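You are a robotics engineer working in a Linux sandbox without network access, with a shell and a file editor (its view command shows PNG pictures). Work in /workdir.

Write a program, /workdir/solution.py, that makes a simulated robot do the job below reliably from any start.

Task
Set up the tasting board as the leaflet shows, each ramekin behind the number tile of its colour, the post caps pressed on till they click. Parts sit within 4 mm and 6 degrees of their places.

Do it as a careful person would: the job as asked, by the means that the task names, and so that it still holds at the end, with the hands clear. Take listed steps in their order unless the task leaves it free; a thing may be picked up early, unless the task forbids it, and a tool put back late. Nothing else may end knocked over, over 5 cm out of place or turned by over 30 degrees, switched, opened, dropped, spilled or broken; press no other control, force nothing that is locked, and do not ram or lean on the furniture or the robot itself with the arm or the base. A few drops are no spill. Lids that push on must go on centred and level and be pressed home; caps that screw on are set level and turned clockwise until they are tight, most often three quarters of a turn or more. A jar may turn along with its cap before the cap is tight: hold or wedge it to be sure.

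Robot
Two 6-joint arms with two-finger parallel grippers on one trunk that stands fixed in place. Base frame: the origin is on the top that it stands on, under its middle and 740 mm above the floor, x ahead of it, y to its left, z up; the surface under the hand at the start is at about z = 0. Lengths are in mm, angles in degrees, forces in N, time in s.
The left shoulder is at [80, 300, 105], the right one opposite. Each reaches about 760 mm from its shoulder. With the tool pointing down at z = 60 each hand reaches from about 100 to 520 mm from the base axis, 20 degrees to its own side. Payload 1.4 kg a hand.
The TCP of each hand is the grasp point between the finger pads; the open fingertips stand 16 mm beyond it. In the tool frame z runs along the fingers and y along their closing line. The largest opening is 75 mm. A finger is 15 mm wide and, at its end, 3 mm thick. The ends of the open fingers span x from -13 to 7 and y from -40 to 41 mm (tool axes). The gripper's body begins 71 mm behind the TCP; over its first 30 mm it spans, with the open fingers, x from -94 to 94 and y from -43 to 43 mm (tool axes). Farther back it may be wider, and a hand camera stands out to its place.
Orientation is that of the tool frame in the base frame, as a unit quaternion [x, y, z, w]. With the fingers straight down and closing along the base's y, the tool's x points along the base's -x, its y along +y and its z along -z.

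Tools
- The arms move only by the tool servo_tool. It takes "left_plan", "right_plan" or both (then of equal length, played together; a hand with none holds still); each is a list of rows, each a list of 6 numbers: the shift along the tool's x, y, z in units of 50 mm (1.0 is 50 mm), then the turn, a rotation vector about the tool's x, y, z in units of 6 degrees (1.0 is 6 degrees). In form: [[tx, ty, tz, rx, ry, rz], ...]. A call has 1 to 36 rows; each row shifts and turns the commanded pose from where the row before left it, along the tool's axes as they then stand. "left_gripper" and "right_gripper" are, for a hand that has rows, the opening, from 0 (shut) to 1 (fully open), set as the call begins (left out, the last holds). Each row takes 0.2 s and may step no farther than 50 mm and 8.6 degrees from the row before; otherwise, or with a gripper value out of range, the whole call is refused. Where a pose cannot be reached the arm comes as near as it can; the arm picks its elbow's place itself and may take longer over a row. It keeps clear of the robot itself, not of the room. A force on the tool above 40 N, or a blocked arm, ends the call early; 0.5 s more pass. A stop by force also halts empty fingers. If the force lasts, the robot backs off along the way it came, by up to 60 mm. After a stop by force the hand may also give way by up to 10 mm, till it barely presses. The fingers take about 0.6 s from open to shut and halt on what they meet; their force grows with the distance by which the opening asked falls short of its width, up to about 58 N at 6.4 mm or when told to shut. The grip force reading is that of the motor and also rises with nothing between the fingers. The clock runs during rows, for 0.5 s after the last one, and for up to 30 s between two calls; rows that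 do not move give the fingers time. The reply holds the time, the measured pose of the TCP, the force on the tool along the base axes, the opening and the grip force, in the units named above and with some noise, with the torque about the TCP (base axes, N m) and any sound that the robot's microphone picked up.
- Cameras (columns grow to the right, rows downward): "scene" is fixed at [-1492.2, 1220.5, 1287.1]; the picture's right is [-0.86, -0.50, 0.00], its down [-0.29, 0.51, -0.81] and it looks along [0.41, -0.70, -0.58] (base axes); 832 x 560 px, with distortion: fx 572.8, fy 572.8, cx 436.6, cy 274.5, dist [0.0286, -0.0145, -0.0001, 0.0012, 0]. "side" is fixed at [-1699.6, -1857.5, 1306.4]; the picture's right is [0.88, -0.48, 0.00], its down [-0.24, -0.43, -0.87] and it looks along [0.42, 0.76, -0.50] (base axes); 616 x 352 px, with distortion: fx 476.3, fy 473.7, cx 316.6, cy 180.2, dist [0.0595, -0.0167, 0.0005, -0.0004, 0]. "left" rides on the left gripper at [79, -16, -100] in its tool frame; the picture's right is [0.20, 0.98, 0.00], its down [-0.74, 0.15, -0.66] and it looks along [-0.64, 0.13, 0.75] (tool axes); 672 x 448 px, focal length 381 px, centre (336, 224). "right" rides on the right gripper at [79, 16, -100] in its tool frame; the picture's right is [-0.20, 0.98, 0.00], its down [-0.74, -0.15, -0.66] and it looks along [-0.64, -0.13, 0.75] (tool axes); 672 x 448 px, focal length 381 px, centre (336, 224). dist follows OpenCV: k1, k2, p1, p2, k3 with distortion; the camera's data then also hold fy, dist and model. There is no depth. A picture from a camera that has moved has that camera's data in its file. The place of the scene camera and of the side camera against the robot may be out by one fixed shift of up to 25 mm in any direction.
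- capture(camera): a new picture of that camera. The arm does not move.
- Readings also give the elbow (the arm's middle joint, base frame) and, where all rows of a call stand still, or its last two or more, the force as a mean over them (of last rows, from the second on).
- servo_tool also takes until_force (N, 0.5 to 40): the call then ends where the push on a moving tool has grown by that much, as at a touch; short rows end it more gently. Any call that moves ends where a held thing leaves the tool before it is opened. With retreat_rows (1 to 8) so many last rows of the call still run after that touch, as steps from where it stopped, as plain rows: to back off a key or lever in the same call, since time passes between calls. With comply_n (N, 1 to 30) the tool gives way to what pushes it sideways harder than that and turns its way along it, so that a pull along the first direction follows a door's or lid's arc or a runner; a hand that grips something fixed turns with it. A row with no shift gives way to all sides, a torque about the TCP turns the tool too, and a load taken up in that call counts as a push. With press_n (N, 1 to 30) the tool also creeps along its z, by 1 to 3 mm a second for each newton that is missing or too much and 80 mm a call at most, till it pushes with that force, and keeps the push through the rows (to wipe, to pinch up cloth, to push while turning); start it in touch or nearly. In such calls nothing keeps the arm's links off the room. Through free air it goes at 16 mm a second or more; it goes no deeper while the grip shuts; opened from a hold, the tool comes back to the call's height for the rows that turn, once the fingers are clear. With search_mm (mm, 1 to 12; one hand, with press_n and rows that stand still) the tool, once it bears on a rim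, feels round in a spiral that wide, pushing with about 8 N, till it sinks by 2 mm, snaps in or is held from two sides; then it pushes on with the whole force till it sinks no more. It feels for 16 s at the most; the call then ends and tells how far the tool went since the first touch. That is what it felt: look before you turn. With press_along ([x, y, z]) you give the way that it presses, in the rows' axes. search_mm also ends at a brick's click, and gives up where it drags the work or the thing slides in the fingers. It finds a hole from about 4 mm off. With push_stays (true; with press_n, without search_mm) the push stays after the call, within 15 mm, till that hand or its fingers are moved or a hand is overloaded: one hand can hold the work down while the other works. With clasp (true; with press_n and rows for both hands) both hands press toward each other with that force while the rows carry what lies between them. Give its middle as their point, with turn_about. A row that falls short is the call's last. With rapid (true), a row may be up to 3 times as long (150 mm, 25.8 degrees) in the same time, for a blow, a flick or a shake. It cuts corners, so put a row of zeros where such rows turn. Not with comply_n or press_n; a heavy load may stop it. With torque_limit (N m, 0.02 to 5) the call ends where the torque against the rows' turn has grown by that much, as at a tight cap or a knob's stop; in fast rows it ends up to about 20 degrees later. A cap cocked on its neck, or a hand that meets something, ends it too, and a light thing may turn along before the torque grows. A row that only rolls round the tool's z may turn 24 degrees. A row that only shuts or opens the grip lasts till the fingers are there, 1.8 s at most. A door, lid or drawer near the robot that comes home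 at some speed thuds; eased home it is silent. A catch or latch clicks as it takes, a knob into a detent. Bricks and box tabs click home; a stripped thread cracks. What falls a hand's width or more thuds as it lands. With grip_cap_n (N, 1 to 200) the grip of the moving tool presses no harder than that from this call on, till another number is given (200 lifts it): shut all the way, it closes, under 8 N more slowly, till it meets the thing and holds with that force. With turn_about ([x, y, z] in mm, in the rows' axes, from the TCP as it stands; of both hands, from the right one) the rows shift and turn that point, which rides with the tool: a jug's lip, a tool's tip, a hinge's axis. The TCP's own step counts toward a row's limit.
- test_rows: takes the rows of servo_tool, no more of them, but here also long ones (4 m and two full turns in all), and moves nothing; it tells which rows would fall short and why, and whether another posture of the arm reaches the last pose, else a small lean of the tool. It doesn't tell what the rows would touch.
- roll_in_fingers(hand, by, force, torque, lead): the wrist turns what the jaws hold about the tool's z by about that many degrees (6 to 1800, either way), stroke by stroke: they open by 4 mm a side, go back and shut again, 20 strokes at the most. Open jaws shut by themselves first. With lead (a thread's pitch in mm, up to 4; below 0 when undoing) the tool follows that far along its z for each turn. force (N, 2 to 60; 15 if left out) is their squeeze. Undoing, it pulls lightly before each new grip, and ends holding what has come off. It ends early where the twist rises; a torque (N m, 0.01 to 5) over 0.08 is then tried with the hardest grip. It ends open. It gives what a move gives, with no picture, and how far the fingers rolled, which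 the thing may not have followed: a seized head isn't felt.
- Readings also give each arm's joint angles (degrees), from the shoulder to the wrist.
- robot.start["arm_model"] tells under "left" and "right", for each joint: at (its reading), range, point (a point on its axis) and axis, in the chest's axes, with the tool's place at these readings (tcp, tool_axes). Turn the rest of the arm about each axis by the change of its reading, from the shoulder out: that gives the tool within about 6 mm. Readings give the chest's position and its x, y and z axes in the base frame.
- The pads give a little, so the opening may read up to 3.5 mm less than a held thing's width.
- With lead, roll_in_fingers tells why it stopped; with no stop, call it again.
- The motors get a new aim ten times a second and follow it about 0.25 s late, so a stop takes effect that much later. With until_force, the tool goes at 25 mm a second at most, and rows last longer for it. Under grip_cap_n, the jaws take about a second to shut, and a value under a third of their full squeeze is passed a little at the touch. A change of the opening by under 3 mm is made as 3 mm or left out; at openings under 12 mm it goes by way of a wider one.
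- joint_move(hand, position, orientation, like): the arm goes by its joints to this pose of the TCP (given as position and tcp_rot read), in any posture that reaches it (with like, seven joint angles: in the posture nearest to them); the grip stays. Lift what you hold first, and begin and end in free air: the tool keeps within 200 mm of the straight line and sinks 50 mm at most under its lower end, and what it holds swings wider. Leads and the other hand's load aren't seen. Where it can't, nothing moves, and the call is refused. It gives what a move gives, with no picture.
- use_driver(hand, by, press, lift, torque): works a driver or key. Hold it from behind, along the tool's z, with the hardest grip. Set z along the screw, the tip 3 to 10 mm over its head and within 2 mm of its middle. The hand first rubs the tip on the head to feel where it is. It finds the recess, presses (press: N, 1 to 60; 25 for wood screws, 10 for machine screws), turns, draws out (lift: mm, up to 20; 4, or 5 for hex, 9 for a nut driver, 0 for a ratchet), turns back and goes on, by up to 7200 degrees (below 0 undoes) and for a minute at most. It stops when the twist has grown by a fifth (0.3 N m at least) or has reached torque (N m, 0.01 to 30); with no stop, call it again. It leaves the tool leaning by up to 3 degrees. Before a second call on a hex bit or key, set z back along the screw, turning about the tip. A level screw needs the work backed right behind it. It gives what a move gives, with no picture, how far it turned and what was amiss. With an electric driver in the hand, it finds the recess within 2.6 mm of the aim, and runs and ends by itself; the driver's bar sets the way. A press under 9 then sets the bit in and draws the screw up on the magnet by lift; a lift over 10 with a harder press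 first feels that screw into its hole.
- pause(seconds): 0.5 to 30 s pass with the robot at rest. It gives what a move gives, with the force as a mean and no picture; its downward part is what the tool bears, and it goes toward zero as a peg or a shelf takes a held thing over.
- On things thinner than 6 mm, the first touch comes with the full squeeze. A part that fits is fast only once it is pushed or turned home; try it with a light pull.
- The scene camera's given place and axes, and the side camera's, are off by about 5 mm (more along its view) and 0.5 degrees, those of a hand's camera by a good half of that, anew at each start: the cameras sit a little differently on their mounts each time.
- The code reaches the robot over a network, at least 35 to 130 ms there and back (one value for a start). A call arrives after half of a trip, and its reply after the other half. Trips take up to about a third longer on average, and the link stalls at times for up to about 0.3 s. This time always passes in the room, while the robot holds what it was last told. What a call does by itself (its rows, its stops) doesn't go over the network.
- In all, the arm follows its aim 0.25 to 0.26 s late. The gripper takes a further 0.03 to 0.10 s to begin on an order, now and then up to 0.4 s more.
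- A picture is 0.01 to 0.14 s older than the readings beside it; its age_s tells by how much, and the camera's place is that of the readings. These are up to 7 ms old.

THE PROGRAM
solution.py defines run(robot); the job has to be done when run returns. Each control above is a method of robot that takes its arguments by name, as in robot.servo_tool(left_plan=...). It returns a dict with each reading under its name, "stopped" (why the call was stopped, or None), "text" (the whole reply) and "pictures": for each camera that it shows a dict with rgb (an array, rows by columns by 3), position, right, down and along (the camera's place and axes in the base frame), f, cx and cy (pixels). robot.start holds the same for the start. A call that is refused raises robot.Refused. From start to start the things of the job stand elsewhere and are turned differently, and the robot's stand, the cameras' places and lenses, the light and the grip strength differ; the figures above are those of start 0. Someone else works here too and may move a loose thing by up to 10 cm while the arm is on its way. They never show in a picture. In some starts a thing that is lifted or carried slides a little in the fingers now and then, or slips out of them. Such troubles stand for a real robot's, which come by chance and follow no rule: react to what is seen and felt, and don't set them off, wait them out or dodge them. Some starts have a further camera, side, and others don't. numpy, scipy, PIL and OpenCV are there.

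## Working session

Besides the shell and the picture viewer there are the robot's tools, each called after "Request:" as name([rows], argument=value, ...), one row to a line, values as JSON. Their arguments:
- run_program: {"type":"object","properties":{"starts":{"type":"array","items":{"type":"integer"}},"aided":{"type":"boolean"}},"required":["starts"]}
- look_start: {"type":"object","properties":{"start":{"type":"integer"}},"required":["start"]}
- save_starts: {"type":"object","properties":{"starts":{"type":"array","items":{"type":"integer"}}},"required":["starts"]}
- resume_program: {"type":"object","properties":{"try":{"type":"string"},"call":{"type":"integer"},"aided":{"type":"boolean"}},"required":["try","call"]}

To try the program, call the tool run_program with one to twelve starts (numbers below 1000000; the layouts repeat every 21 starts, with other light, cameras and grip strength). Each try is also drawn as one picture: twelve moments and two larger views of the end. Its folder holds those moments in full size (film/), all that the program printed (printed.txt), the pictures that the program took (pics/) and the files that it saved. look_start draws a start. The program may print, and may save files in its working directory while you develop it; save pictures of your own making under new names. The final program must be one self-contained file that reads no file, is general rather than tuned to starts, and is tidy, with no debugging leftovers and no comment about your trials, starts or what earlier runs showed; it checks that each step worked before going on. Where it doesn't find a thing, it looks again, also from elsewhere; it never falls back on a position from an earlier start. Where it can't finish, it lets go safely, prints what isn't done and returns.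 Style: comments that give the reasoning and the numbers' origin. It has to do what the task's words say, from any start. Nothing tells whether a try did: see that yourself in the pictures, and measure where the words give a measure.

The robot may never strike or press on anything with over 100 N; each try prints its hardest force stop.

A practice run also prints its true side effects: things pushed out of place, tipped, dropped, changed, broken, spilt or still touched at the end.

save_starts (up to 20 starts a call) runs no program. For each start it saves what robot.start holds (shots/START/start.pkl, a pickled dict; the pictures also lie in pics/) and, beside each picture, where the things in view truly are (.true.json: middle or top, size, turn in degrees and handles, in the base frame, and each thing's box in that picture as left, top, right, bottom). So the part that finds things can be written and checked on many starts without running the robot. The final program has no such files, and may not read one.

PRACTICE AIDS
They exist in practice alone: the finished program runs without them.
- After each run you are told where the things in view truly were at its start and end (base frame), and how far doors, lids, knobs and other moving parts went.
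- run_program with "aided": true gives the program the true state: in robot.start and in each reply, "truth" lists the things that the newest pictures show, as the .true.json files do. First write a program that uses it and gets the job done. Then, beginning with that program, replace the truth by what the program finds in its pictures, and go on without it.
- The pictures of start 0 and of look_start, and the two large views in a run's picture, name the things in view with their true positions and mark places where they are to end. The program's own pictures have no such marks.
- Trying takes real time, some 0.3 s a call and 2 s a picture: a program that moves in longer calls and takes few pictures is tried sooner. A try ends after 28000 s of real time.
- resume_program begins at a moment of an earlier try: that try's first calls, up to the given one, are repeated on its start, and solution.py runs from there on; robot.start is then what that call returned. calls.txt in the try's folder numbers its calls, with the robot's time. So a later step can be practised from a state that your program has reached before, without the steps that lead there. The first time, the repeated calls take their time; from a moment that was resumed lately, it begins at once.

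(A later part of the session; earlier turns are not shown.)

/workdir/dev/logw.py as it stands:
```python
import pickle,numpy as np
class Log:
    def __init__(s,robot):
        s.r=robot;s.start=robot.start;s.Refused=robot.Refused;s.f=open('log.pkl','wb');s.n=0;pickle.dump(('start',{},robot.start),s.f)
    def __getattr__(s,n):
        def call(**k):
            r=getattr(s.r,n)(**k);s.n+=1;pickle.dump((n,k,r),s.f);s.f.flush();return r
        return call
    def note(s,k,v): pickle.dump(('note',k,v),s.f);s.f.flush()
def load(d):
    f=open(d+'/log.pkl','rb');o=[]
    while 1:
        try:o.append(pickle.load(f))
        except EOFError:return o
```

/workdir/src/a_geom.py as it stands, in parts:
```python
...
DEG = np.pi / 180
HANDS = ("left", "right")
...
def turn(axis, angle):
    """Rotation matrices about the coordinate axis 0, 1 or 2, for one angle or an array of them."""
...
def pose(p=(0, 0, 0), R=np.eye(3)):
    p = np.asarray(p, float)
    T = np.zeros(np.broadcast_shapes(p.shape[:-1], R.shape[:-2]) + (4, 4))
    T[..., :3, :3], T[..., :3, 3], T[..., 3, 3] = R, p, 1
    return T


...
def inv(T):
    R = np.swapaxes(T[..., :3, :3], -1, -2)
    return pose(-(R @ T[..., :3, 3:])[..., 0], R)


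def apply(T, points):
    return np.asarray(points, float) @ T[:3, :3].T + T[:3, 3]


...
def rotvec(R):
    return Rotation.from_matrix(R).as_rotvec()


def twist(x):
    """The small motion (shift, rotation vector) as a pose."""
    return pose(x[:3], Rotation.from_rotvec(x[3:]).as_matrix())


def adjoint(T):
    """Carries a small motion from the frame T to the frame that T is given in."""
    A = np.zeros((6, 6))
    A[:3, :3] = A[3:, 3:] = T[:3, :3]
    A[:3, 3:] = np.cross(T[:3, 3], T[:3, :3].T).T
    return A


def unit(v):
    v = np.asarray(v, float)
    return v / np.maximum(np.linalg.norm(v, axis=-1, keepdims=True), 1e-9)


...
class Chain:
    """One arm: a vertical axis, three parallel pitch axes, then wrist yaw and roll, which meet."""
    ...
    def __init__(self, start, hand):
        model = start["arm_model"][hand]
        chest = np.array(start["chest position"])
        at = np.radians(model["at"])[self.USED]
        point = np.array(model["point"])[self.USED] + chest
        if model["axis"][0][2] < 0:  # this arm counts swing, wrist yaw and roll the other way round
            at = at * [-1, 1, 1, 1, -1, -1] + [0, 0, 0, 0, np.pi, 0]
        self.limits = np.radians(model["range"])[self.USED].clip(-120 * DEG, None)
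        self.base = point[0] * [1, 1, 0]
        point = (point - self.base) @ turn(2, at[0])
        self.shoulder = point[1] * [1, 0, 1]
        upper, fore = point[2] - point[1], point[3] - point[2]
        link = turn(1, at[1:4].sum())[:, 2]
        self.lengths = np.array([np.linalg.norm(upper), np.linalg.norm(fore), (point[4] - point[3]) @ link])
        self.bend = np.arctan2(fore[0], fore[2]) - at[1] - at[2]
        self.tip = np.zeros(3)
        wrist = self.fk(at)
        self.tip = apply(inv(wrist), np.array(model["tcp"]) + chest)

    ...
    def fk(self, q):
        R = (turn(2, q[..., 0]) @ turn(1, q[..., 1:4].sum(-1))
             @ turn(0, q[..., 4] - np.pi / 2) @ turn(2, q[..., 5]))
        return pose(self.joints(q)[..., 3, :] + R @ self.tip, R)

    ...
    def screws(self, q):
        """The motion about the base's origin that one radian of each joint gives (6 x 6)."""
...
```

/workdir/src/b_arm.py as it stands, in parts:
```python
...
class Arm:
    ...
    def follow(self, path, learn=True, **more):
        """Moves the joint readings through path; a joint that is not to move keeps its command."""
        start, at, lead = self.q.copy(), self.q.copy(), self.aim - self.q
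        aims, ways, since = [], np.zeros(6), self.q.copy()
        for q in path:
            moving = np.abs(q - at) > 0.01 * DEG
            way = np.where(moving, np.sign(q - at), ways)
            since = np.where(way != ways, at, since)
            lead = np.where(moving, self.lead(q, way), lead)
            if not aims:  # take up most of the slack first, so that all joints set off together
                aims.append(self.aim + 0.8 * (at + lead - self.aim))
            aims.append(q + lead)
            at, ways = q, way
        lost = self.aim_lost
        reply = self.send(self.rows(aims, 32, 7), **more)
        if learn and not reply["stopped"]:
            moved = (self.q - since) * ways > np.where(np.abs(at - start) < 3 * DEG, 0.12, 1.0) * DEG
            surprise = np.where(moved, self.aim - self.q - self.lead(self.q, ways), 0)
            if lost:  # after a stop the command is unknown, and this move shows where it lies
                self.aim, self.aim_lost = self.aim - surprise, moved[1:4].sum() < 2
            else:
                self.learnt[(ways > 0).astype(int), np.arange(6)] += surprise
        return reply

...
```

View /workdir/view/a.png

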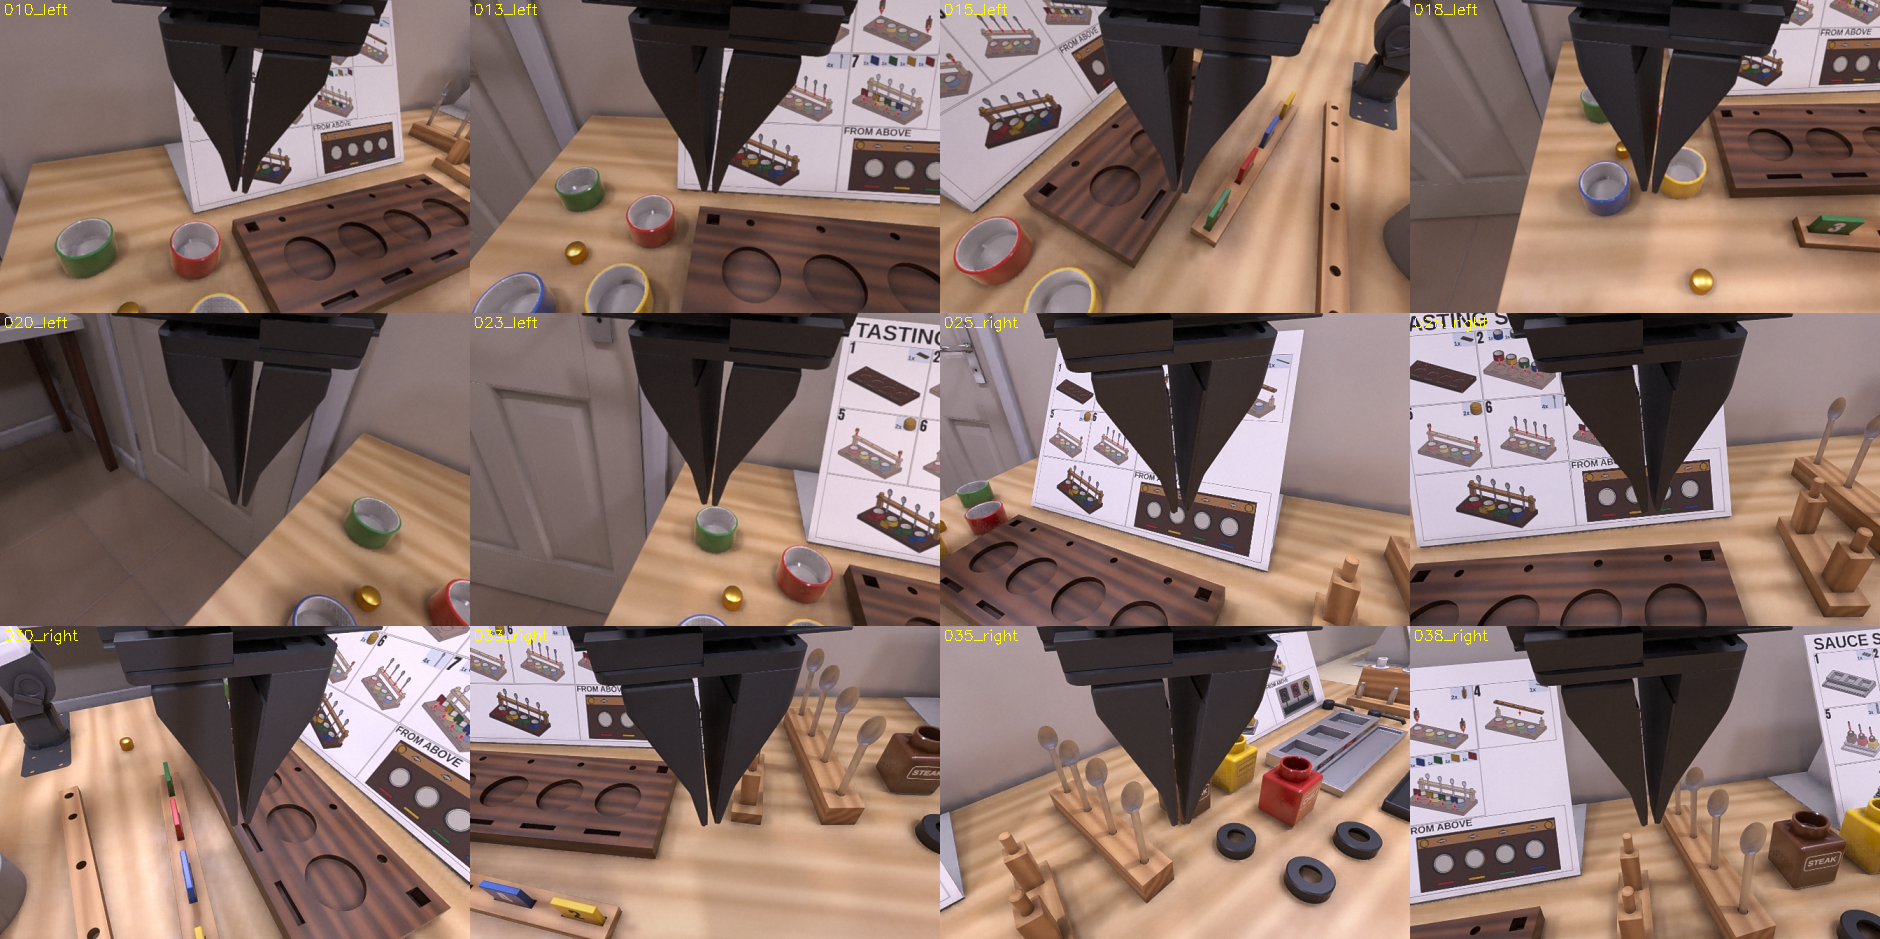

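View /workdir/view/b.png

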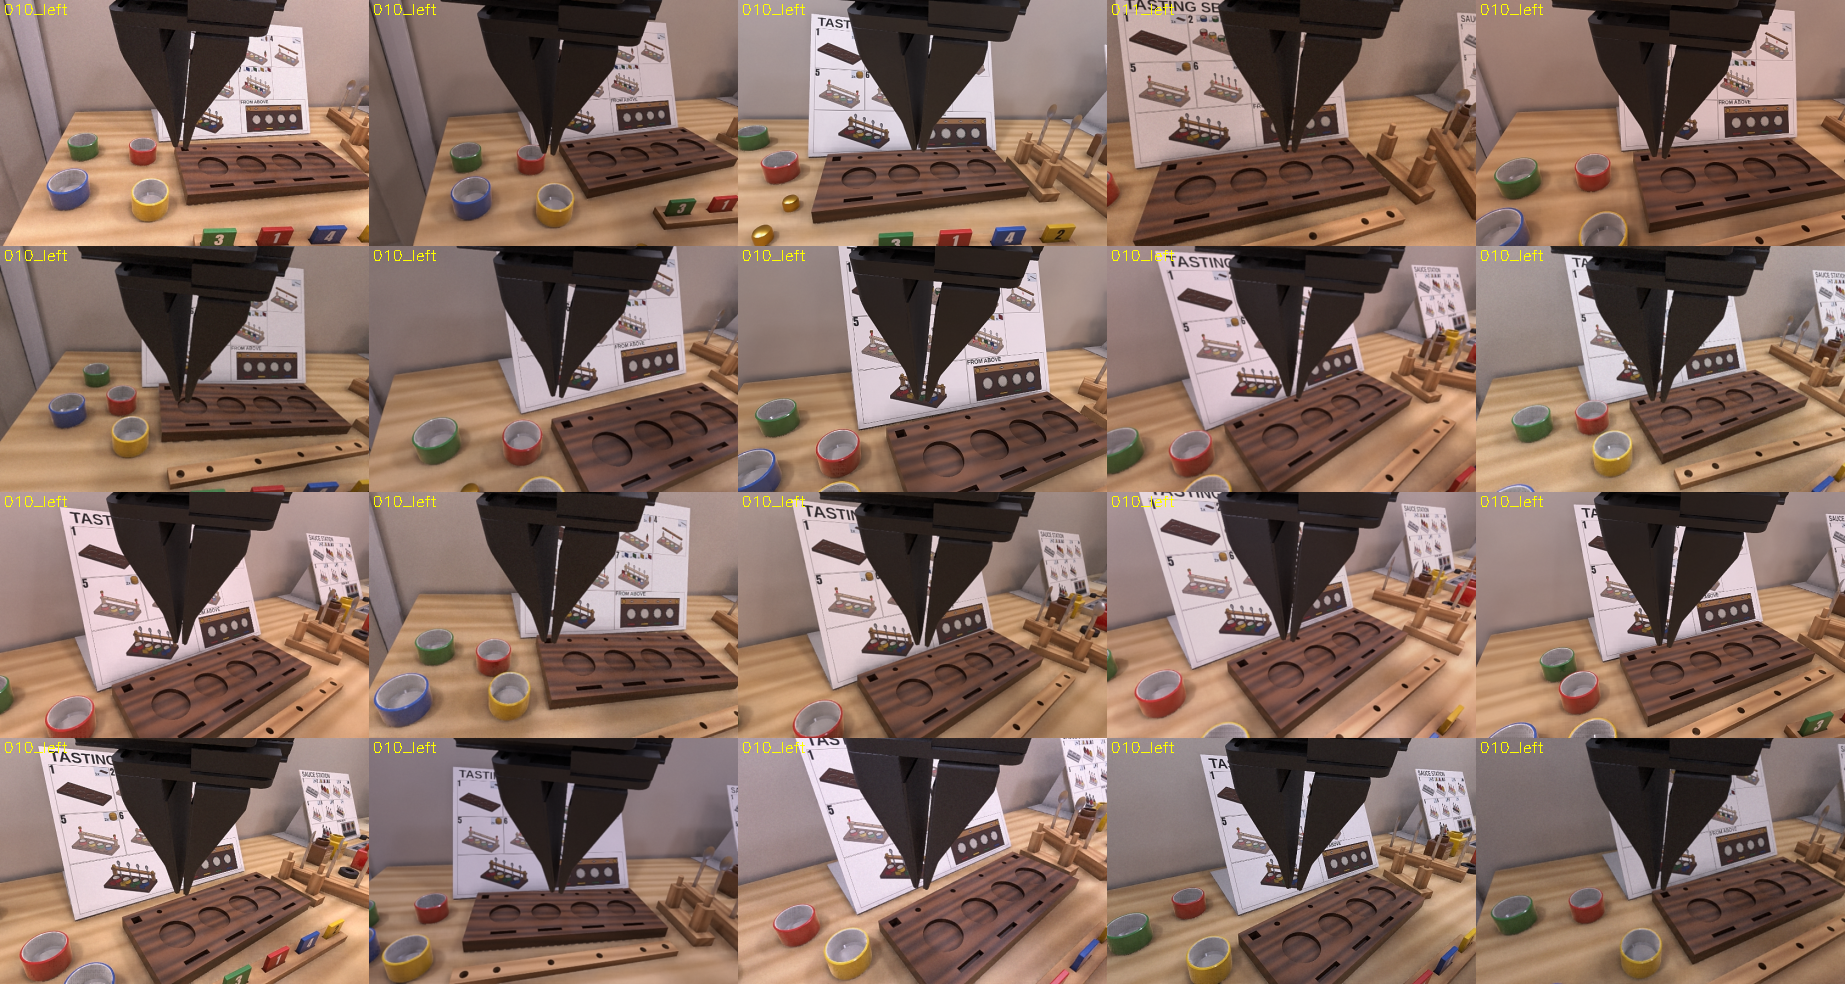

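```bash
cd /workdir/src; cat > c_shapes.py <<'E'
from a_geom import *
from scipy.spatial import ConvexHull


# ---------------------------------------------------------------- shapes

def along(a, b, step):
    """Points from a to b, about step apart, and the vector from each to the next."""
    n = max(1, int(round(np.linalg.norm(b - a) / step)))
    return a + (b - a) * (np.arange(n)[:, None] + 0.5) / n, np.tile((b - a) / n, (n, 1))


def ring(radius, n):
    angle = (np.arange(n) + 0.5) * 2 * np.pi / n
    return radius * np.stack([np.cos(angle), np.sin(angle), 0 * angle], -1)


def oblong(x, y):
    return np.array([[-x, -y, 0], [x, -y, 0], [x, y, 0], [-x, y, 0]]) / 2


class Piece:
    """A convex solid. A smooth one shows only its outline, any other shows its edges."""

    def __init__(self, corners, smooth=False):
        self.corners, self.smooth = np.array(corners, float), smooth
        self.centre = (self.corners.min(0) + self.corners.max(0)) / 2
        self.radius = np.linalg.norm(self.corners - self.centre, axis=1).max()
        self.edges = []  # start, end and the normals of the two faces that meet there
        if smooth:
            normals = np.vstack([ring(1, 12) @ turn(2, 15 * DEG), [[0, 0, 1], [0, 0, -1]]])
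        else:
            hull = ConvexHull(self.corners)
            faces = hull.equations[:, :3]
            normals = np.unique(faces.round(4) + 0.0, axis=0)
            for i, others in enumerate(hull.neighbors):
                for k, j in enumerate(others):
                    if i < j and faces[i] @ faces[j] < 0.97:
                        self.edges.append((*self.corners[np.delete(hull.simplices[i], k)], faces[i], faces[j]))
        self.planes = np.column_stack([normals, -(self.corners @ normals.T).max(0)])

    def skin(self, step):
        """Points all over the surface, about step apart."""
        low, high = self.corners.min(0), self.corners.max(0)
        axes = [np.linspace(a, b, int(np.ceil((b - a) / step)) + 1) for a, b in zip(low, high)]
        points = np.stack(np.meshgrid(*axes), -1).reshape(-1, 3)
        points = points[np.abs((points @ self.planes[:, :3].T + self.planes[:, 3]).max(1)) < 0.6 * step]
        for _ in range(4):
            gap = points @ self.planes[:, :3].T + self.planes[:, 3]
            points = points - self.planes[gap.argmax(1), :3] * gap.max(1)[:, None]
        points = np.vstack([along(a, b, step)[0] for a, b, _, _ in self.edges] + [points])
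        points = points[np.unique(np.round(points / (0.7 * step)), axis=0, return_index=True)[1]]
        return points if self.smooth else np.vstack([self.corners, points])


def box(x, y, z):
    """A block between the given bounds; a single number stands for a centred length."""
    x, y, z = [(-s / 2, s / 2) if np.isscalar(s) else s for s in (x, y, z)]
    return Piece([[a, b, c] for a in x for b in y for c in z])


def lathe(profile, squash=1.0):
    """The solid that a profile of (radius, height) sweeps about z, flattened along y by squash."""
    return Piece(np.vstack([ring(r, 48) * [1, squash, 1] + [0, 0, z] for r, z in profile]), smooth=True)


def rim(loop, at, wall=0):
    """The edges of a level loop. With wall 1 or -1 they only count where the wall below them,
    facing out or in, is seen as well."""
    loop, up = loop + at, np.array([0, 0, 1.0])
    return [(a, b, up, wall * unit(np.cross(b - a, up)) if wall else up)
            for a, b in zip(loop, np.roll(loop, -1, 0))]


class Shape:
    """Convex pieces, and rims (of holes, say) that lie on the first of them."""

    def __init__(self, pieces, rims=()):
        self.pieces = pieces
        self.corners = np.vstack([p.corners for p in pieces])
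        self.centre = (self.corners.min(0) + self.corners.max(0)) / 2
        self.radius = np.linalg.norm(self.corners - self.centre, axis=1).max()
        lines = [([e], i, True) for i, p in enumerate(pieces) for e in p.edges] + [(r, 0, False) for r in rims]
        rows = [np.zeros((0, 15))]
        for number, (edges, piece, border) in enumerate(lines):
            for a, b, one, other in edges:
                points, steps = along(a, b, 1.0)
                rows.append(np.hstack([points, steps, np.tile([*one, *other, number, piece, border], (len(points), 1))]))
        self.marks, self.lines = np.vstack(rows), len(lines)

    def outline(self, eye, f, px):
        """What an eye at that place sees of the shape, about px pixels apart: points, directions,
        the line and the piece that each belongs to."""
        m = self.marks
        ray = unit(eye - m[:, :3])
        one, other = (ray * m[:, 6:9]).sum(1), (ray * m[:, 9:12]).sum(1)
        crease, border = np.minimum(one, other) > 0.1, (one * other < 0) & (m[:, 14] > 0)
        rows = [m[crease | border][:, [0, 1, 2, 3, 4, 5, 12, 13]]]
        for i, piece in enumerate(self.pieces):
            if piece.smooth:
                ahead = unit(piece.centre - eye)
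                side = unit(np.cross(ahead, [0.01, 0.02, 1]))
                seen = (piece.corners - eye) @ np.array([side, np.cross(ahead, side), ahead]).T
                hull = cv2.convexHull((1000 * seen[:, :2] / seen[:, 2:]).astype(np.float32), returnPoints=False)[:, 0]
                loop = piece.corners[np.append(hull, hull[0])]
                run = np.append(0, np.linalg.norm(np.diff(loop, axis=0), axis=1).cumsum())
                stops = np.linspace(0, run[-1], int(run[-1] / 0.7) + 2)
                loop = np.column_stack([np.interp(stops, run, c) for c in loop.T])
                steps = np.diff(loop, axis=0)
                quarter = np.round(np.arctan2(steps @ side, steps @ np.cross(ahead, side)) / (np.pi / 2)) % 4
                rows.append(np.column_stack([loop[:-1] + steps / 2, steps, self.lines + 4 * i + quarter,
                                             np.full(len(steps), i)]))
        m = np.vstack(rows)
        ray = m[:, :3] - eye
        length = np.linalg.norm(np.cross(m[:, 3:6], ray), axis=1) / (ray * ray).sum(1) * f
        m = m[np.diff(np.floor(length.cumsum() / px), prepend=0) > 0]
        return m[:, :3], unit(m[:, 3:6]), m[:, 6].astype(int), m[:, 7].astype(int)


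# All sizes are in mm and were measured by fitting edges in calibrated pictures. Each thing's origin
# lies in the middle of its foot; x is its length (to the robot's right on the board), z is up.
BOARD_TOP = 24
COLUMNS = (-114, -38, 38, 114)  # of recesses, slots and spoon holes
POST_X, RAIL_Y, RECESS_Y, SLOT_Y = 156, 52, -6, -56
BOWL = [(12 * np.cos(a), 114 + 17 * np.sin(a)) for a in np.linspace(-1.5, 1.5, 21)]
SHAPES = {
    "board": Shape([box(348, 140, (0, BOARD_TOP))],
                   [rim(ring(27.75, 48), (x, RECESS_Y, BOARD_TOP), -1) for x in COLUMNS]
                   + [rim(oblong(41, 7), (x, SLOT_Y, BOARD_TOP)) for x in COLUMNS]
                   + [rim(ring(4.6, 24), (x, RAIL_Y, BOARD_TOP)) for x in COLUMNS]
                   + [rim(oblong(14.6, 14.6), (x, RAIL_Y, BOARD_TOP)) for x in (-POST_X, POST_X)]),
    "rail": Shape([box(344, 24, (0, 12))],
                  [rim(ring(5, 24), (x, 0, 12)) for x in COLUMNS]
                  + [rim(ring(5.5, 24), (x, 0, 12)) for x in (-POST_X, POST_X)]),
    "post": Shape([box(20, 20, (10, 62)), box(14, 14, (0, 10.5)), lathe([(5, 61), (5, 84.5), (3.5, 86)])]),
    "cap": Shape([lathe([(10.5, 0), (10.5, 14), (8, 16.5), (4, 17.7), (0.1, 18)])]),
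    "ramekin": Shape([lathe([(26, 0), (27, 1), (27, 33), (26, 34)])], [rim(ring(24, 48), (0, 0, 34))]),
    "spoon": Shape([lathe([(4, 0), (4, 100)]), lathe(BOWL, 0.2)]),
    "tile": Shape([box(40, 6, (0, 36))]),
    "post stand": Shape([box(110, 35, (0, 16))]),
    "spoon stand": Shape([box(232, 32, (0, 30))]),
    "tile stand": Shape([box(272, 24, (0, 12))]),
    "leaflet": Shape([box(350, (0, 2), (0, 350))]),
}


def finger(side):
    """One finger in the tool frame with its pad at y = 0: a thin tip and a wedge behind it."""
    tip = [(7, 0, 16), (7, 2.7, 15.6), (-3.7, 0, 16), (-3.7, 2.7, 15.6)]
    knee = [(7, 1.3, -10), (7, 7.4, -10), (-26.7, 1.3, -10), (-26.7, 7.4, -10)]
    root = [(7, 3.7, -60), (7, 30, -50), (-68, 3.7, -60), (-68, 30, -60)]
    return Shape([Piece(np.array(c) * [1, side, 1]) for c in (tip + knee, knee + root)])


FINGERS = {side: finger(side) for side in (-1, 1)}
E
cat > d_sight.py <<'E'
from c_shapes import *


# ---------------------------------------------------------------- seeing

class View:
    """A hand camera's picture, reduced to its sharp edges, sorted by their direction."""

    BINS = 12

    def __init__(self, picture, hand):
        self.hand, self.rgb = hand, np.asarray(picture["rgb"])
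        self.f, self.middle = picture["f"], np.array([picture["cx"], picture["cy"]])
        axes = np.column_stack([picture[k] for k in ("right", "down", "along")])
        self.told = pose(picture["position"], Rotation.from_matrix(axes).as_matrix())
        image = np.log(self.rgb.astype(np.float32) + 30)  # contrast then counts alike in light and shade
        fine, angle = self.slope(image, 0.8)
        broad = self.slope(image, 2.5)[0]
        y, x = np.mgrid[:fine.shape[0], :fine.shape[1]].astype(np.float32)
        dx, dy = np.cos(angle), np.sin(angle)
        before, after = (cv2.remap(fine, x + s * dx, y + s * dy, cv2.INTER_LINEAR) for s in (-1, 1))
        # Wood grain and shadows are soft, so their slope hardly grows at the finer scale. The
        # picture's median slope stands for its noise.
        edge = (fine >= before) & (fine > after) & (fine > max(0.012, 2.5 * np.median(fine))) & (fine > 1.45 * broad)
        edge[:2] = edge[-2:] = edge[:, :2] = edge[:, -2:] = False
        shift = 0.5 * (before - after)[edge] / (before + after - 2 * fine)[edge]
        self.points = np.column_stack([x[edge] + shift * dx[edge], y[edge] + shift * dy[edge]])
        self.angles, self.pixels = angle[edge], np.argwhere(edge)
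        self.cache = {}

    @staticmethod
    def slope(image, blur):
        """Strength and direction of the steepest change of colour."""
        image = cv2.GaussianBlur(image, (0, 0), blur)
        gx, gy = (cv2.Sobel(image, cv2.CV_32F, *d, scale=1 / 8) for d in ((1, 0), (0, 1)))
        xx, yy, xy = (cv2.transform(g, np.full((1, 3), 1 / 3)) for g in (gx * gx, gy * gy, gx * gy))
        return np.sqrt((xx + yy + np.hypot(xx - yy, 2 * xy)) / 2), np.arctan2(2 * xy, xx - yy) / 2

    def maps(self):
        """For each direction and pixel: the distance to the nearest such edge, and which it is."""
        if "maps" not in self.cache:
            gaps, nearest = [], []
            for b in range(self.BINS):
                chosen = np.flatnonzero(np.abs(np.sin(self.angles - b * np.pi / self.BINS)) < 0.28)
                blank = np.ones(self.rgb.shape[:2], np.uint8)
                blank[tuple(self.pixels[chosen].T)] = 0
                gap, label = cv2.distanceTransformWithLabels(blank, cv2.DIST_L2, 3, labelType=cv2.DIST_LABEL_PIXEL)
                gaps.append(np.minimum(gap * 4, 255).astype(np.uint8))
                nearest.append(np.append(0, chosen).astype(np.uint16)[label])
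            self.cache["maps"] = np.array(gaps), np.array(nearest)
        return self.cache["maps"]

    def project(self, points):
        return points[..., :2] / np.maximum(points[..., 2:], 1) * self.f + self.middle

    def inside(self, uv, margin=3):
        h, w = self.rgb.shape[:2]
        return (uv[..., 0] > margin) & (uv[..., 0] < w - margin) & (uv[..., 1] > margin) & (uv[..., 1] < h - margin)

    def cells(self, uv, bins):
        h, w = self.rgb.shape[:2]
        return (bins * h + (uv[..., 1] + 0.5).astype(int).clip(0, h - 1)) * w + (uv[..., 0] + 0.5).astype(int).clip(0, w - 1)

    def place(self, T, points, directions):
        """Pixels, normals and direction bins of a shape's marks, with T its pose in the camera."""
        X = apply(T, points)
        uv = self.project(X)
        normal = unit(self.project(X + 0.1 * directions @ T[:3, :3].T) - uv) @ np.array([[0, 1], [-1, 0]])
        return uv, normal, np.round(np.arctan2(normal[:, 1], normal[:, 0]) / np.pi * self.BINS).astype(int) % self.BINS

    def motion(self, T, points):
        """How those pixels move with a small motion of the shape in its own frame (N x 2 x 6)."""
        X = apply(T, points)
        rows = (T[None, :2, :3] - (X[:, :2] / X[:, 2:])[:, :, None] * T[2, :3]) * (self.f / X[:, 2])[:, None, None]
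        return np.concatenate([rows, np.cross(points[:, None], rows)], 2)


class Solids:
    """Placed shapes, for asking what they hide and how near things come to them."""

    def __init__(self, placed):
        self.items = []
        for owner, shape, T in placed:
            back = inv(T)
            self.items += [(owner, i, apply(T, p.centre), p.radius, p.planes @ back) for i, p in enumerate(shape.pieces)]
        self.centres = np.array([item[2] for item in self.items]).reshape(-1, 3)
        self.radii = np.array([item[3] for item in self.items])

    def hide(self, eye, points, grow, skip=None):
        """Which points lie behind a solid that is grown by that many mm."""
        hidden = np.zeros(len(points), bool)
        if not len(points):
            return hidden
        rays = points - eye
        to = self.centres - eye
        share = (to @ rays.T / (rays * rays).sum(1)).clip(0, 1)
        near = ((to * to).sum(1)[:, None] - 2 * share * (to @ rays.T) + share ** 2 * (rays * rays).sum(1)
                < (self.radii[:, None] + abs(grow) + 1) ** 2)
        if skip is not None:
            near &= ~skip
        for k in np.flatnonzero(near.any(1)):
            planes, which = self.items[k][4], near[k] & ~hidden
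            start, rate = planes[:, :3] @ eye + planes[:, 3] - grow, rays[which] @ planes[:, :3].T
            cut = -start / np.where(np.abs(rate) < 1e-9, 1e-9, rate)
            enter = np.where(rate <= -1e-9, cut, 0).max(1).clip(0, None)
            hidden[which] = enter < np.where(rate > -1e-9, cut, 1).min(1).clip(None, 1)
        return hidden

    def gaps(self, points, radii, reach=30.0):
        """For each set of balls (B x N x 3), the least distance to any solid, up to reach."""
        least = np.full(len(points), reach)
        low, high = points.min(1) - np.max(radii) - reach, points.max(1) + np.max(radii) + reach
        radii = np.broadcast_to(radii, points.shape[:2])
        for _, _, centre, radius, planes in self.items:
            sets = np.flatnonzero((((centre - centre.clip(low, high)) ** 2).sum(1) < radius ** 2) & (least > -3))
            if len(sets):
                gap = (planes[:, :3] @ points[sets].reshape(-1, 3).T + planes[:, 3:]).max(0).reshape(len(sets), -1)
                least[sets] = np.minimum(least[sets], (gap - radii[sets]).min(1))
        return least


class Match:
    """Fits one shape to a view's edges. T is its expected pose in the camera, spread the
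    covariance of that pose in its own frame, others what may hide it (in the camera's frame)."""

    def __init__(self, view, shape, T, spread, others):
        self.view, self.shape, self.expected, self.others = view, shape, T, others
        self.own = Solids([(None, shape, np.eye(4))])
        self.spread = spread + np.diag([1e-4] * 3 + [1e-9] * 3)
        self.trust = np.linalg.inv(self.spread)
        self.T, self.share, self.found = T, 0.0, 0
        self.sample(T)

    def sample(self, T):
        eye = inv(T)[:3, 3]
        points, directions, lines, pieces = self.shape.outline(eye, self.view.f, 4)
        X = apply(T, points)
        keep = (X[:, 2] > 20) & self.view.inside(self.view.project(X))
        keep[keep] = ~self.own.hide(eye, points[keep], 0.2, pieces[keep] == np.arange(len(self.shape.pieces))[:, None])
        keep[keep] = ~self.others.hide(np.zeros(3), X[keep], 0.9)
        self.points, self.directions, self.lines = points[keep], directions[keep], lines[keep]
        self.count = len(self.points)

    def offset(self, T):
        step = inv(self.expected) @ T
        return np.append(step[:3, 3], rotvec(step[:3, :3]))

    def guesses(self, rng):
        """Likely poses to start from: random ones are weeded and bred at ever finer scales."""
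        few = slice(None, None, max(1, self.count // 150))
        points = self.points[few]
        uv, normal, bins = self.view.place(self.expected, points, self.directions[few])
        root = np.linalg.cholesky(self.spread)
        moves = self.view.motion(self.expected, points) @ root
        blur = np.sqrt((np.einsum("ni,nij->nj", normal, moves) ** 2).sum(1).mean())
        if blur < 0.7:
            return [self.expected], 2.5
        gaps, size = self.view.maps()[0].ravel(), 1.0
        tries = np.vstack([np.zeros(6), 1.2 * rng.standard_normal((int(np.clip(250 * blur, 500, 4000)), 6))])
        while True:
            reach = max(2.0, 0.8 * blur * size)
            gap = gaps[self.view.cells(uv + (tries @ moves.reshape(-1, 6).T).reshape(len(tries), -1, 2), bins)]
            score = (1 - gap / (4 * reach)).clip(0, None).mean(1) - 0.003 * (tries ** 2).sum(1)
            best = tries[np.argsort(-score)[:max(25, len(tries) // 25)]]
            if blur * size < 1.5:
                break
            size *= 0.55
            tries = np.vstack([best, np.repeat(best, 24, 0) + 0.7 * size * rng.standard_normal((24 * len(best), 6))])
        chosen = []
        for x in best:
            if len(chosen) < 3 and all(np.sqrt(((moves @ (x - y)) ** 2).sum(1).mean()) > 2 for y in chosen):
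                chosen.append(x)
        return [self.expected @ twist(root @ x) for x in chosen], 3.0 + 0.15 * blur

    def settle(self, T, reach):
        """Gauss-Newton steps towards the nearest edges, with a shrinking reach in pixels."""
        for step in range(7):
            if step in (0, 3):
                self.sample(T)
            if self.count < 8:
                return None
            uv, normal, bins = self.view.place(T, self.points, self.directions)
            to = self.view.points[self.view.maps()[1].ravel()[self.view.cells(uv, bins)]] - uv
            miss = (to * normal).sum(1)
            scale = max(1.3, reach * 0.75 ** step)
            weight = (1 - (miss / scale) ** 2).clip(0, None) ** 2 * (np.linalg.norm(to, axis=1) < scale + 1.5)
            hit = (np.abs(miss) < 1) & (weight > 0)
            # Each mark is good to 0.4 px, but a whole line may be drawn 0.25 px off.
            weight /= 0.4 ** 2 + 0.25 ** 2 * np.bincount(self.lines, weight)[self.lines]
            J = np.einsum("ni,nij->nj", normal, self.view.motion(T, self.points))
            A, b, x = J.T @ (J * weight[:, None]), J.T @ (weight * miss), self.offset(T)
            if step < 6:
                T = T @ twist(np.linalg.solve(A + self.trust, b - self.trust @ x))
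        return dict(T=T, information=A, pull=b, share=hit.mean(), found=hit.sum(), surprise=x @ self.trust @ x,
                    marks=(uv, hit, miss, self.lines, self.points))

    def run(self, rng):
        if self.count >= 8:
            starts, reach = self.guesses(rng)
            fits = [fit for fit in (self.settle(T, reach) for T in starts) if fit]
            if fits:
                self.__dict__.update(max(fits, key=lambda fit: fit["share"] - 0.004 * fit["surprise"]))
        return self
E
cd ../dev; cat > data.py <<'E'
import sys;sys.path.insert(0,'/workdir/src')
from d_sight import *
from logw import load
def pics(d):
    log=load(d if isinstance(d,str) else f'/workdir/data/s{d}');st=log[0][2];last=st
    out=[(h,st['pictures'][h],st) for h in HANDS]
    for n,k,r in log:
        if n in('servo_tool','pause'): last=r
        if n=='capture': out.append((k['camera'],r['pictures'][k['camera']],last))
    return st,out
def up(rgb,k=2): return cv2.resize(rgb[:,:,::-1],None,fx=k,fy=k,interpolation=cv2.INTER_CUBIC)
def dots(im,uv,c,k=2):
    for u in np.round((uv+.5)*k-.5).astype(int):
        if 0<=u[1]<im.shape[0] and 0<=u[0]<im.shape[1]: im[u[1]:u[1]+max(1,k//2),u[0]:u[0]+max(1,k//2)]=c
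def grid(ims,cols,name='a',flip=True):
    ims=[i[::-1,::-1] if flip else i for i in ims]
    while len(ims)%cols: ims.append(np.zeros_like(ims[0]))
    cv2.imwrite(f'/workdir/view/{name}.png',np.vstack([np.hstack(ims[i:i+cols]) for i in range(0,len(ims),cols)]))
E
cat > t4.py <<'E'
from data import *
import time
ims=[]
for s,i in((7,11),(0,13),(9,9),(17,12),(3,5),(14,8)):
    st,P=pics(s);h,p,r=P[i];t=time.time();v=View(p,h);t1=time.time();v.maps();print(len(v.points),t1-t,time.time()-t1)
    im=up(v.rgb,1);dots(im,v.points,(0,255,0),1);ims.append(im)
grid(ims,3)
E
OMP_NUM_THREADS=1 python3 t4.py
```

```text
21073 0.04143929481506348 0.053394317626953125
26335 0.038635969161987305 0.05816793441772461
22576 0.036951541900634766 0.052155494689941406
19366 0.030895709991455078 0.04932689666748047
18483 0.033473968505859375 0.04816746711730957
21195 0.031260013580322266 0.04976391792297363
```

View /workdir/view/a.png

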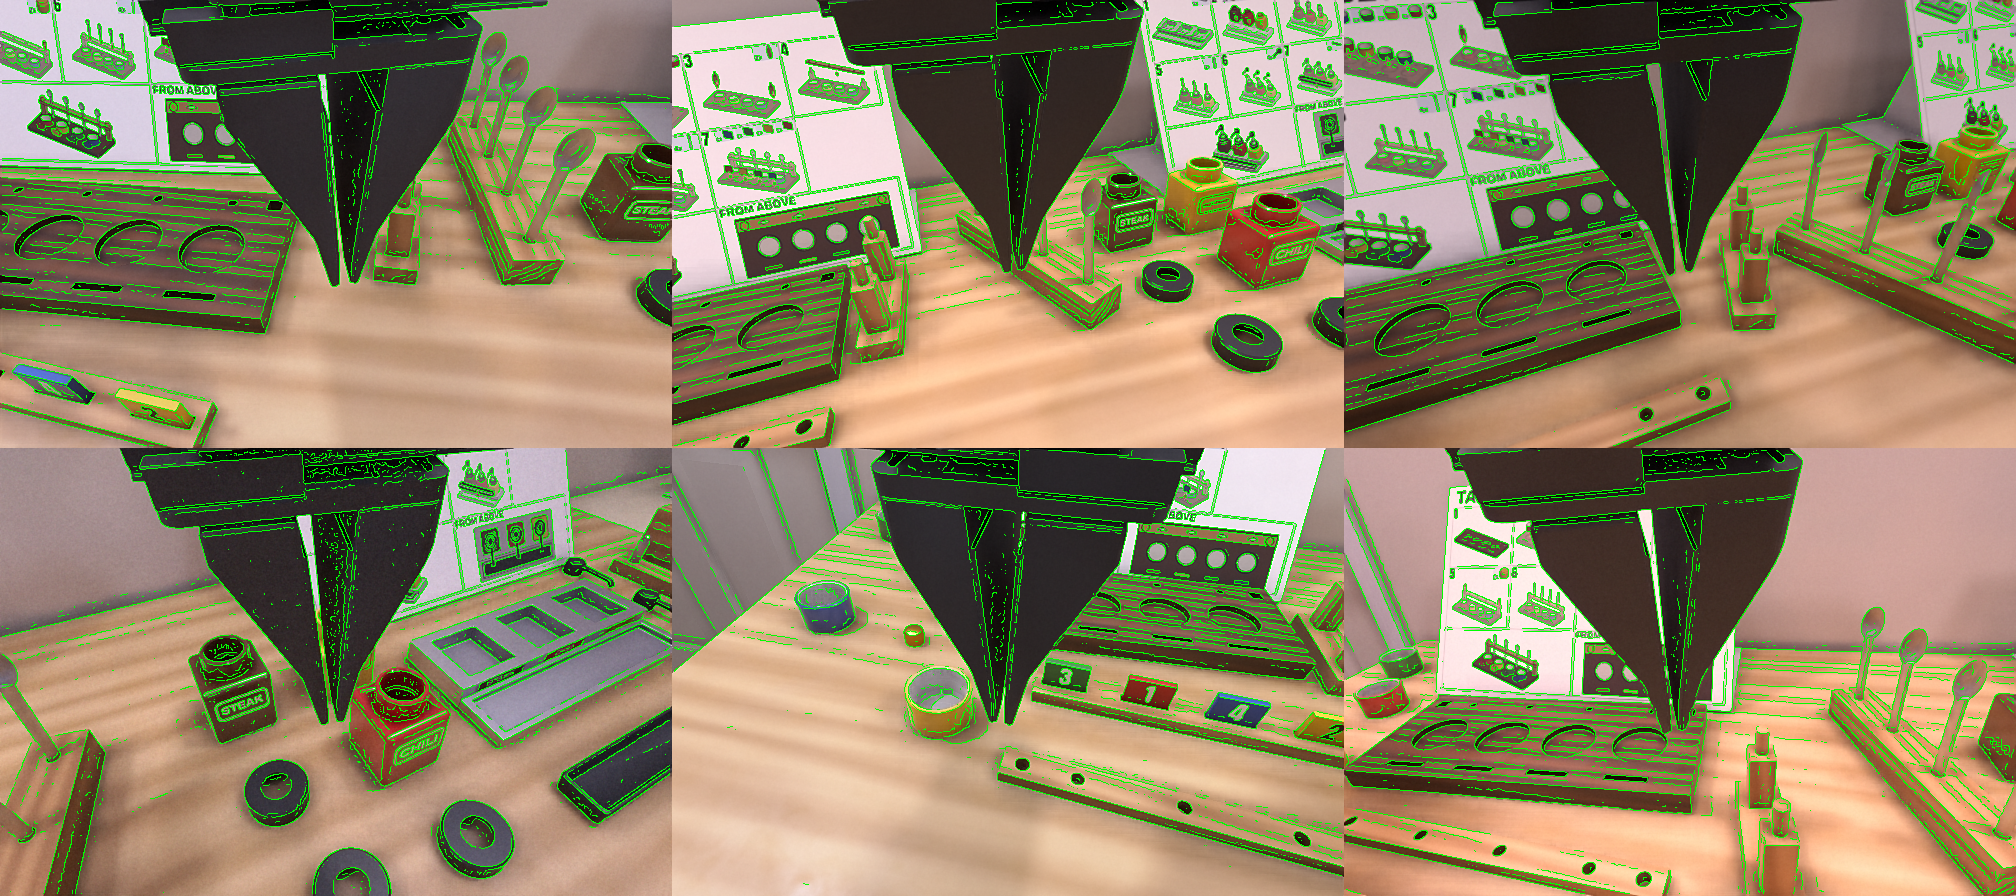

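```bash
cd /workdir/src; cat > e_world.py <<'E'
from d_sight import *
from b_arm import Arm


# ---------------------------------------------------------------- knowing where everything is

def doubt(shift, tilt, spin, lift=None):
    """Covariance of a pose from standard deviations: sideways and upward in mm, turns in degrees."""
    return np.diag(np.square([shift, shift, shift if lift is None else lift, tilt * DEG, tilt * DEG, spin * DEG]))


class Thing:
    """Something with a pose T relative to its parent (None for the table), refined by the filter."""

    def __init__(self, kind, T, parent=None, shape=None):
        self.kind, self.T, self.parent, self.shape = kind, T, parent, shape or SHAPES.get(kind)
        self.slots, self.colour = None, None


class Hand:
    """The true pose of a tool: its joint readings plus errors that the filter learns. Each joint
    has an offset, a sag per N m of load, some backlash, and a remainder that changes as it moves."""

    kind, parent = "hand", None
    SIGMAS = np.array([[2.0] * 6, [0.12] * 6, [0.15] * 6, [0.09] * 6]) * DEG

    def __init__(self, arm):
        self.arm, self.name, self.chain = arm, arm.hand, arm.chain
        self.errors, self.play = np.zeros((4, 6)), np.zeros(6)
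        self.q, self.width = arm.q.copy(), arm.width

    def factors(self, q):
        load = self.chain.weight(q) - [0, 5, 5, 0, 0, 0]  # the usual load is part of the offset
        return np.array([np.ones(6), load, self.play, np.ones(6)])

    def error(self):
        return (self.errors * self.factors(self.q)).sum(0)

    def true(self):
        return self.q + self.error()


class World:
    """One Kalman filter over both arms' errors, both cameras' mounts and the poses of all things."""

    def __init__(self, arms, start):
        self.P, self.things, self.hands = np.zeros((0, 0)), [], {}
        self.rng = np.random.default_rng(1)
        for name, arm in arms.items():
            hand = self.hands[name] = Hand(arm)
            hand.slots = self.grow(np.diag(Hand.SIGMAS.ravel() ** 2))
            hand.mount = inv(arm.chain.fk(arm.q)) @ View(start["pictures"][name], name).told
            hand.camera = self.add(Thing("camera", hand.mount.copy(), hand), doubt(2.5, 0.35, 0.35))

    def grow(self, spread):
        n, k = len(self.P), len(spread)
        self.P = np.block([[self.P, np.zeros((n, k))], [np.zeros((k, n)), spread]])
        return np.arange(n, n + k)

    def add(self, thing, spread):
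        if thing.slots is None:
            thing.slots = self.grow(spread)
        self.reset(thing, spread)
        self.things.append(thing)
        return thing

    def reset(self, thing, spread):
        self.P[thing.slots], self.P[:, thing.slots] = 0, 0
        self.loosen(thing, spread)

    def loosen(self, thing, spread):
        self.P[np.ix_(thing.slots, thing.slots)] += spread

    def all(self, kind):
        return [t for t in self.things if t.kind == kind]

    def where(self, thing):
        if thing is None:
            return np.eye(4)
        return thing.chain.fk(thing.true()) if thing.kind == "hand" else self.where(thing.parent) @ thing.T

    def sensitivity(self, thing):
        """How the thing moves about the base's origin with each of the filter's unknowns."""
        if thing is None:
            return np.zeros((6, len(self.P)))
        S = self.sensitivity(thing.parent)
        if thing.kind == "hand":
            S[:, thing.slots] = np.tile(thing.chain.screws(thing.true()), 4) * thing.factors(thing.q).ravel()
        else:
            S[:, thing.slots] = adjoint(self.where(thing))
        return S

    def between(self, frame, thing):
        """The thing's pose in that frame, and how it moves, in its own axes, with the unknowns."""
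        T = self.where(thing)
        return inv(self.where(frame)) @ T, adjoint(inv(T)) @ (self.sensitivity(thing) - self.sensitivity(frame))

    def attach(self, thing, parent):
        """From now on the thing moves with that parent; where it is, and how surely, stays."""
        thing.T, H = self.between(parent, thing)
        thing.parent = parent
        self.P[thing.slots] = H @ self.P
        self.P[:, thing.slots] = self.P @ H.T

    def correct(self, change):
        for hand in self.hands.values():
            hand.errors += change[hand.slots].reshape(4, 6)
        for thing in self.things:
            thing.T = thing.T @ twist(change[thing.slots])

    def measure(self, frame, thing, T, information, pull=np.zeros(6)):
        """Takes in that the thing was found at T in that frame."""
        total = np.zeros(len(self.P))
        for _ in range(2):
            expected, H = self.between(frame, thing)
            step = inv(expected) @ T
            gain = self.P @ H.T @ np.linalg.inv(information @ H @ self.P @ H.T + np.eye(6))
            change = gain @ (information @ (np.append(step[:3, 3], rotvec(step[:3, :3])) + H @ total) + pull) - total
            self.correct(change)
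            total += change
        self.P -= gain @ information @ H @ self.P
        self.P = (self.P + self.P.T) / 2

    def moved(self, hand, q, play=None):
        """New joint readings: backlash follows the motion, and the remainder is partly forgotten."""
        step = q - hand.q
        hand.play = (hand.play + step / (0.15 * DEG)).clip(-1, 1) if play is None else play
        keep = np.exp(-np.abs(step) / (8 * DEG) - np.abs(step).max() / (30 * DEG) - 0.02)
        slots = hand.slots[18:]
        hand.errors[3] *= keep
        self.P[slots] *= keep[:, None]
        self.P[:, slots] *= keep
        self.P[slots, slots] += (1 - keep ** 2) * Hand.SIGMAS[3] ** 2
        hand.q = q.copy()

    def placed(self, without=()):
        return [(t, t.shape, self.where(t)) for t in self.things if t.shape and t not in without]

    def body(self, hand, q=None, width=None):
        """The shapes of a hand and its arm, at true joint angles q."""
        q = hand.true() if q is None else q
        T, half = hand.chain.fk(q), (hand.width if width is None else width) / 2
        return [(hand, FINGERS[side], T @ pose([0, side * half, 0])) for side in (-1, 1)] + [(hand, PALM, T)]

    def match(self, view, thing, spread=0, hidden_by=None):
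        """Looks for the thing in the view, where and as widely as the filter expects it."""
        camera = self.hands[view.hand].camera
        T, H = self.between(camera, thing)
        back = inv(self.where(camera))
        if hidden_by is None:
            hidden_by = self.placed([thing]) + [b for h in self.hands.values() for b in self.body(h)]
        others = Solids([(owner, shape, back @ U) for owner, shape, U in hidden_by])
        return Match(view, thing.shape, T, H @ self.P @ H.T + spread, others).run(self.rng)

    def accept(self, view, thing, match):
        self.measure(self.hands[view.hand].camera, thing, match.T, match.information, match.pull)
E
cat >> c_shapes.py <<'E'
PALM = Shape([box((-92, 22), 90, (-100, -66))])
E
cd ../dev; cat > t5.py <<'E'
from data import *
ims=[]
for s,i in((0,0),(0,1),(0,3),(0,13),(3,5),(14,8)):
    st,P=pics(s);h,p,r=P[i];v=View(p,h);c=Chain(st,h)
    T=pose(r[h+'_position'],Rotation.from_quat(r[h+'_tcp_rot']).as_matrix());M=inv(v.told)@T;w=r[h+'_gripper_width'];print(w)
    im=up((np.clip(v.rgb/255.,0,1)**.6*255).astype(np.uint8),1)
    for sh,U in [(FINGERS[k],M@pose([0,k*w/2,0])) for k in(-1,1)]+[(PALM,M)]:
        pts,d,l,pc=sh.outline(inv(U)[:3,3],381,3);dots(im,v.project(apply(U,pts)),(0,255,0),1)
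    ims.append(im)
grid(ims,3)
E
OMP_NUM_THREADS=1 python3 t5.py
```

```text
75.1
75.1
2.6
2.0
2.9
2.3
```

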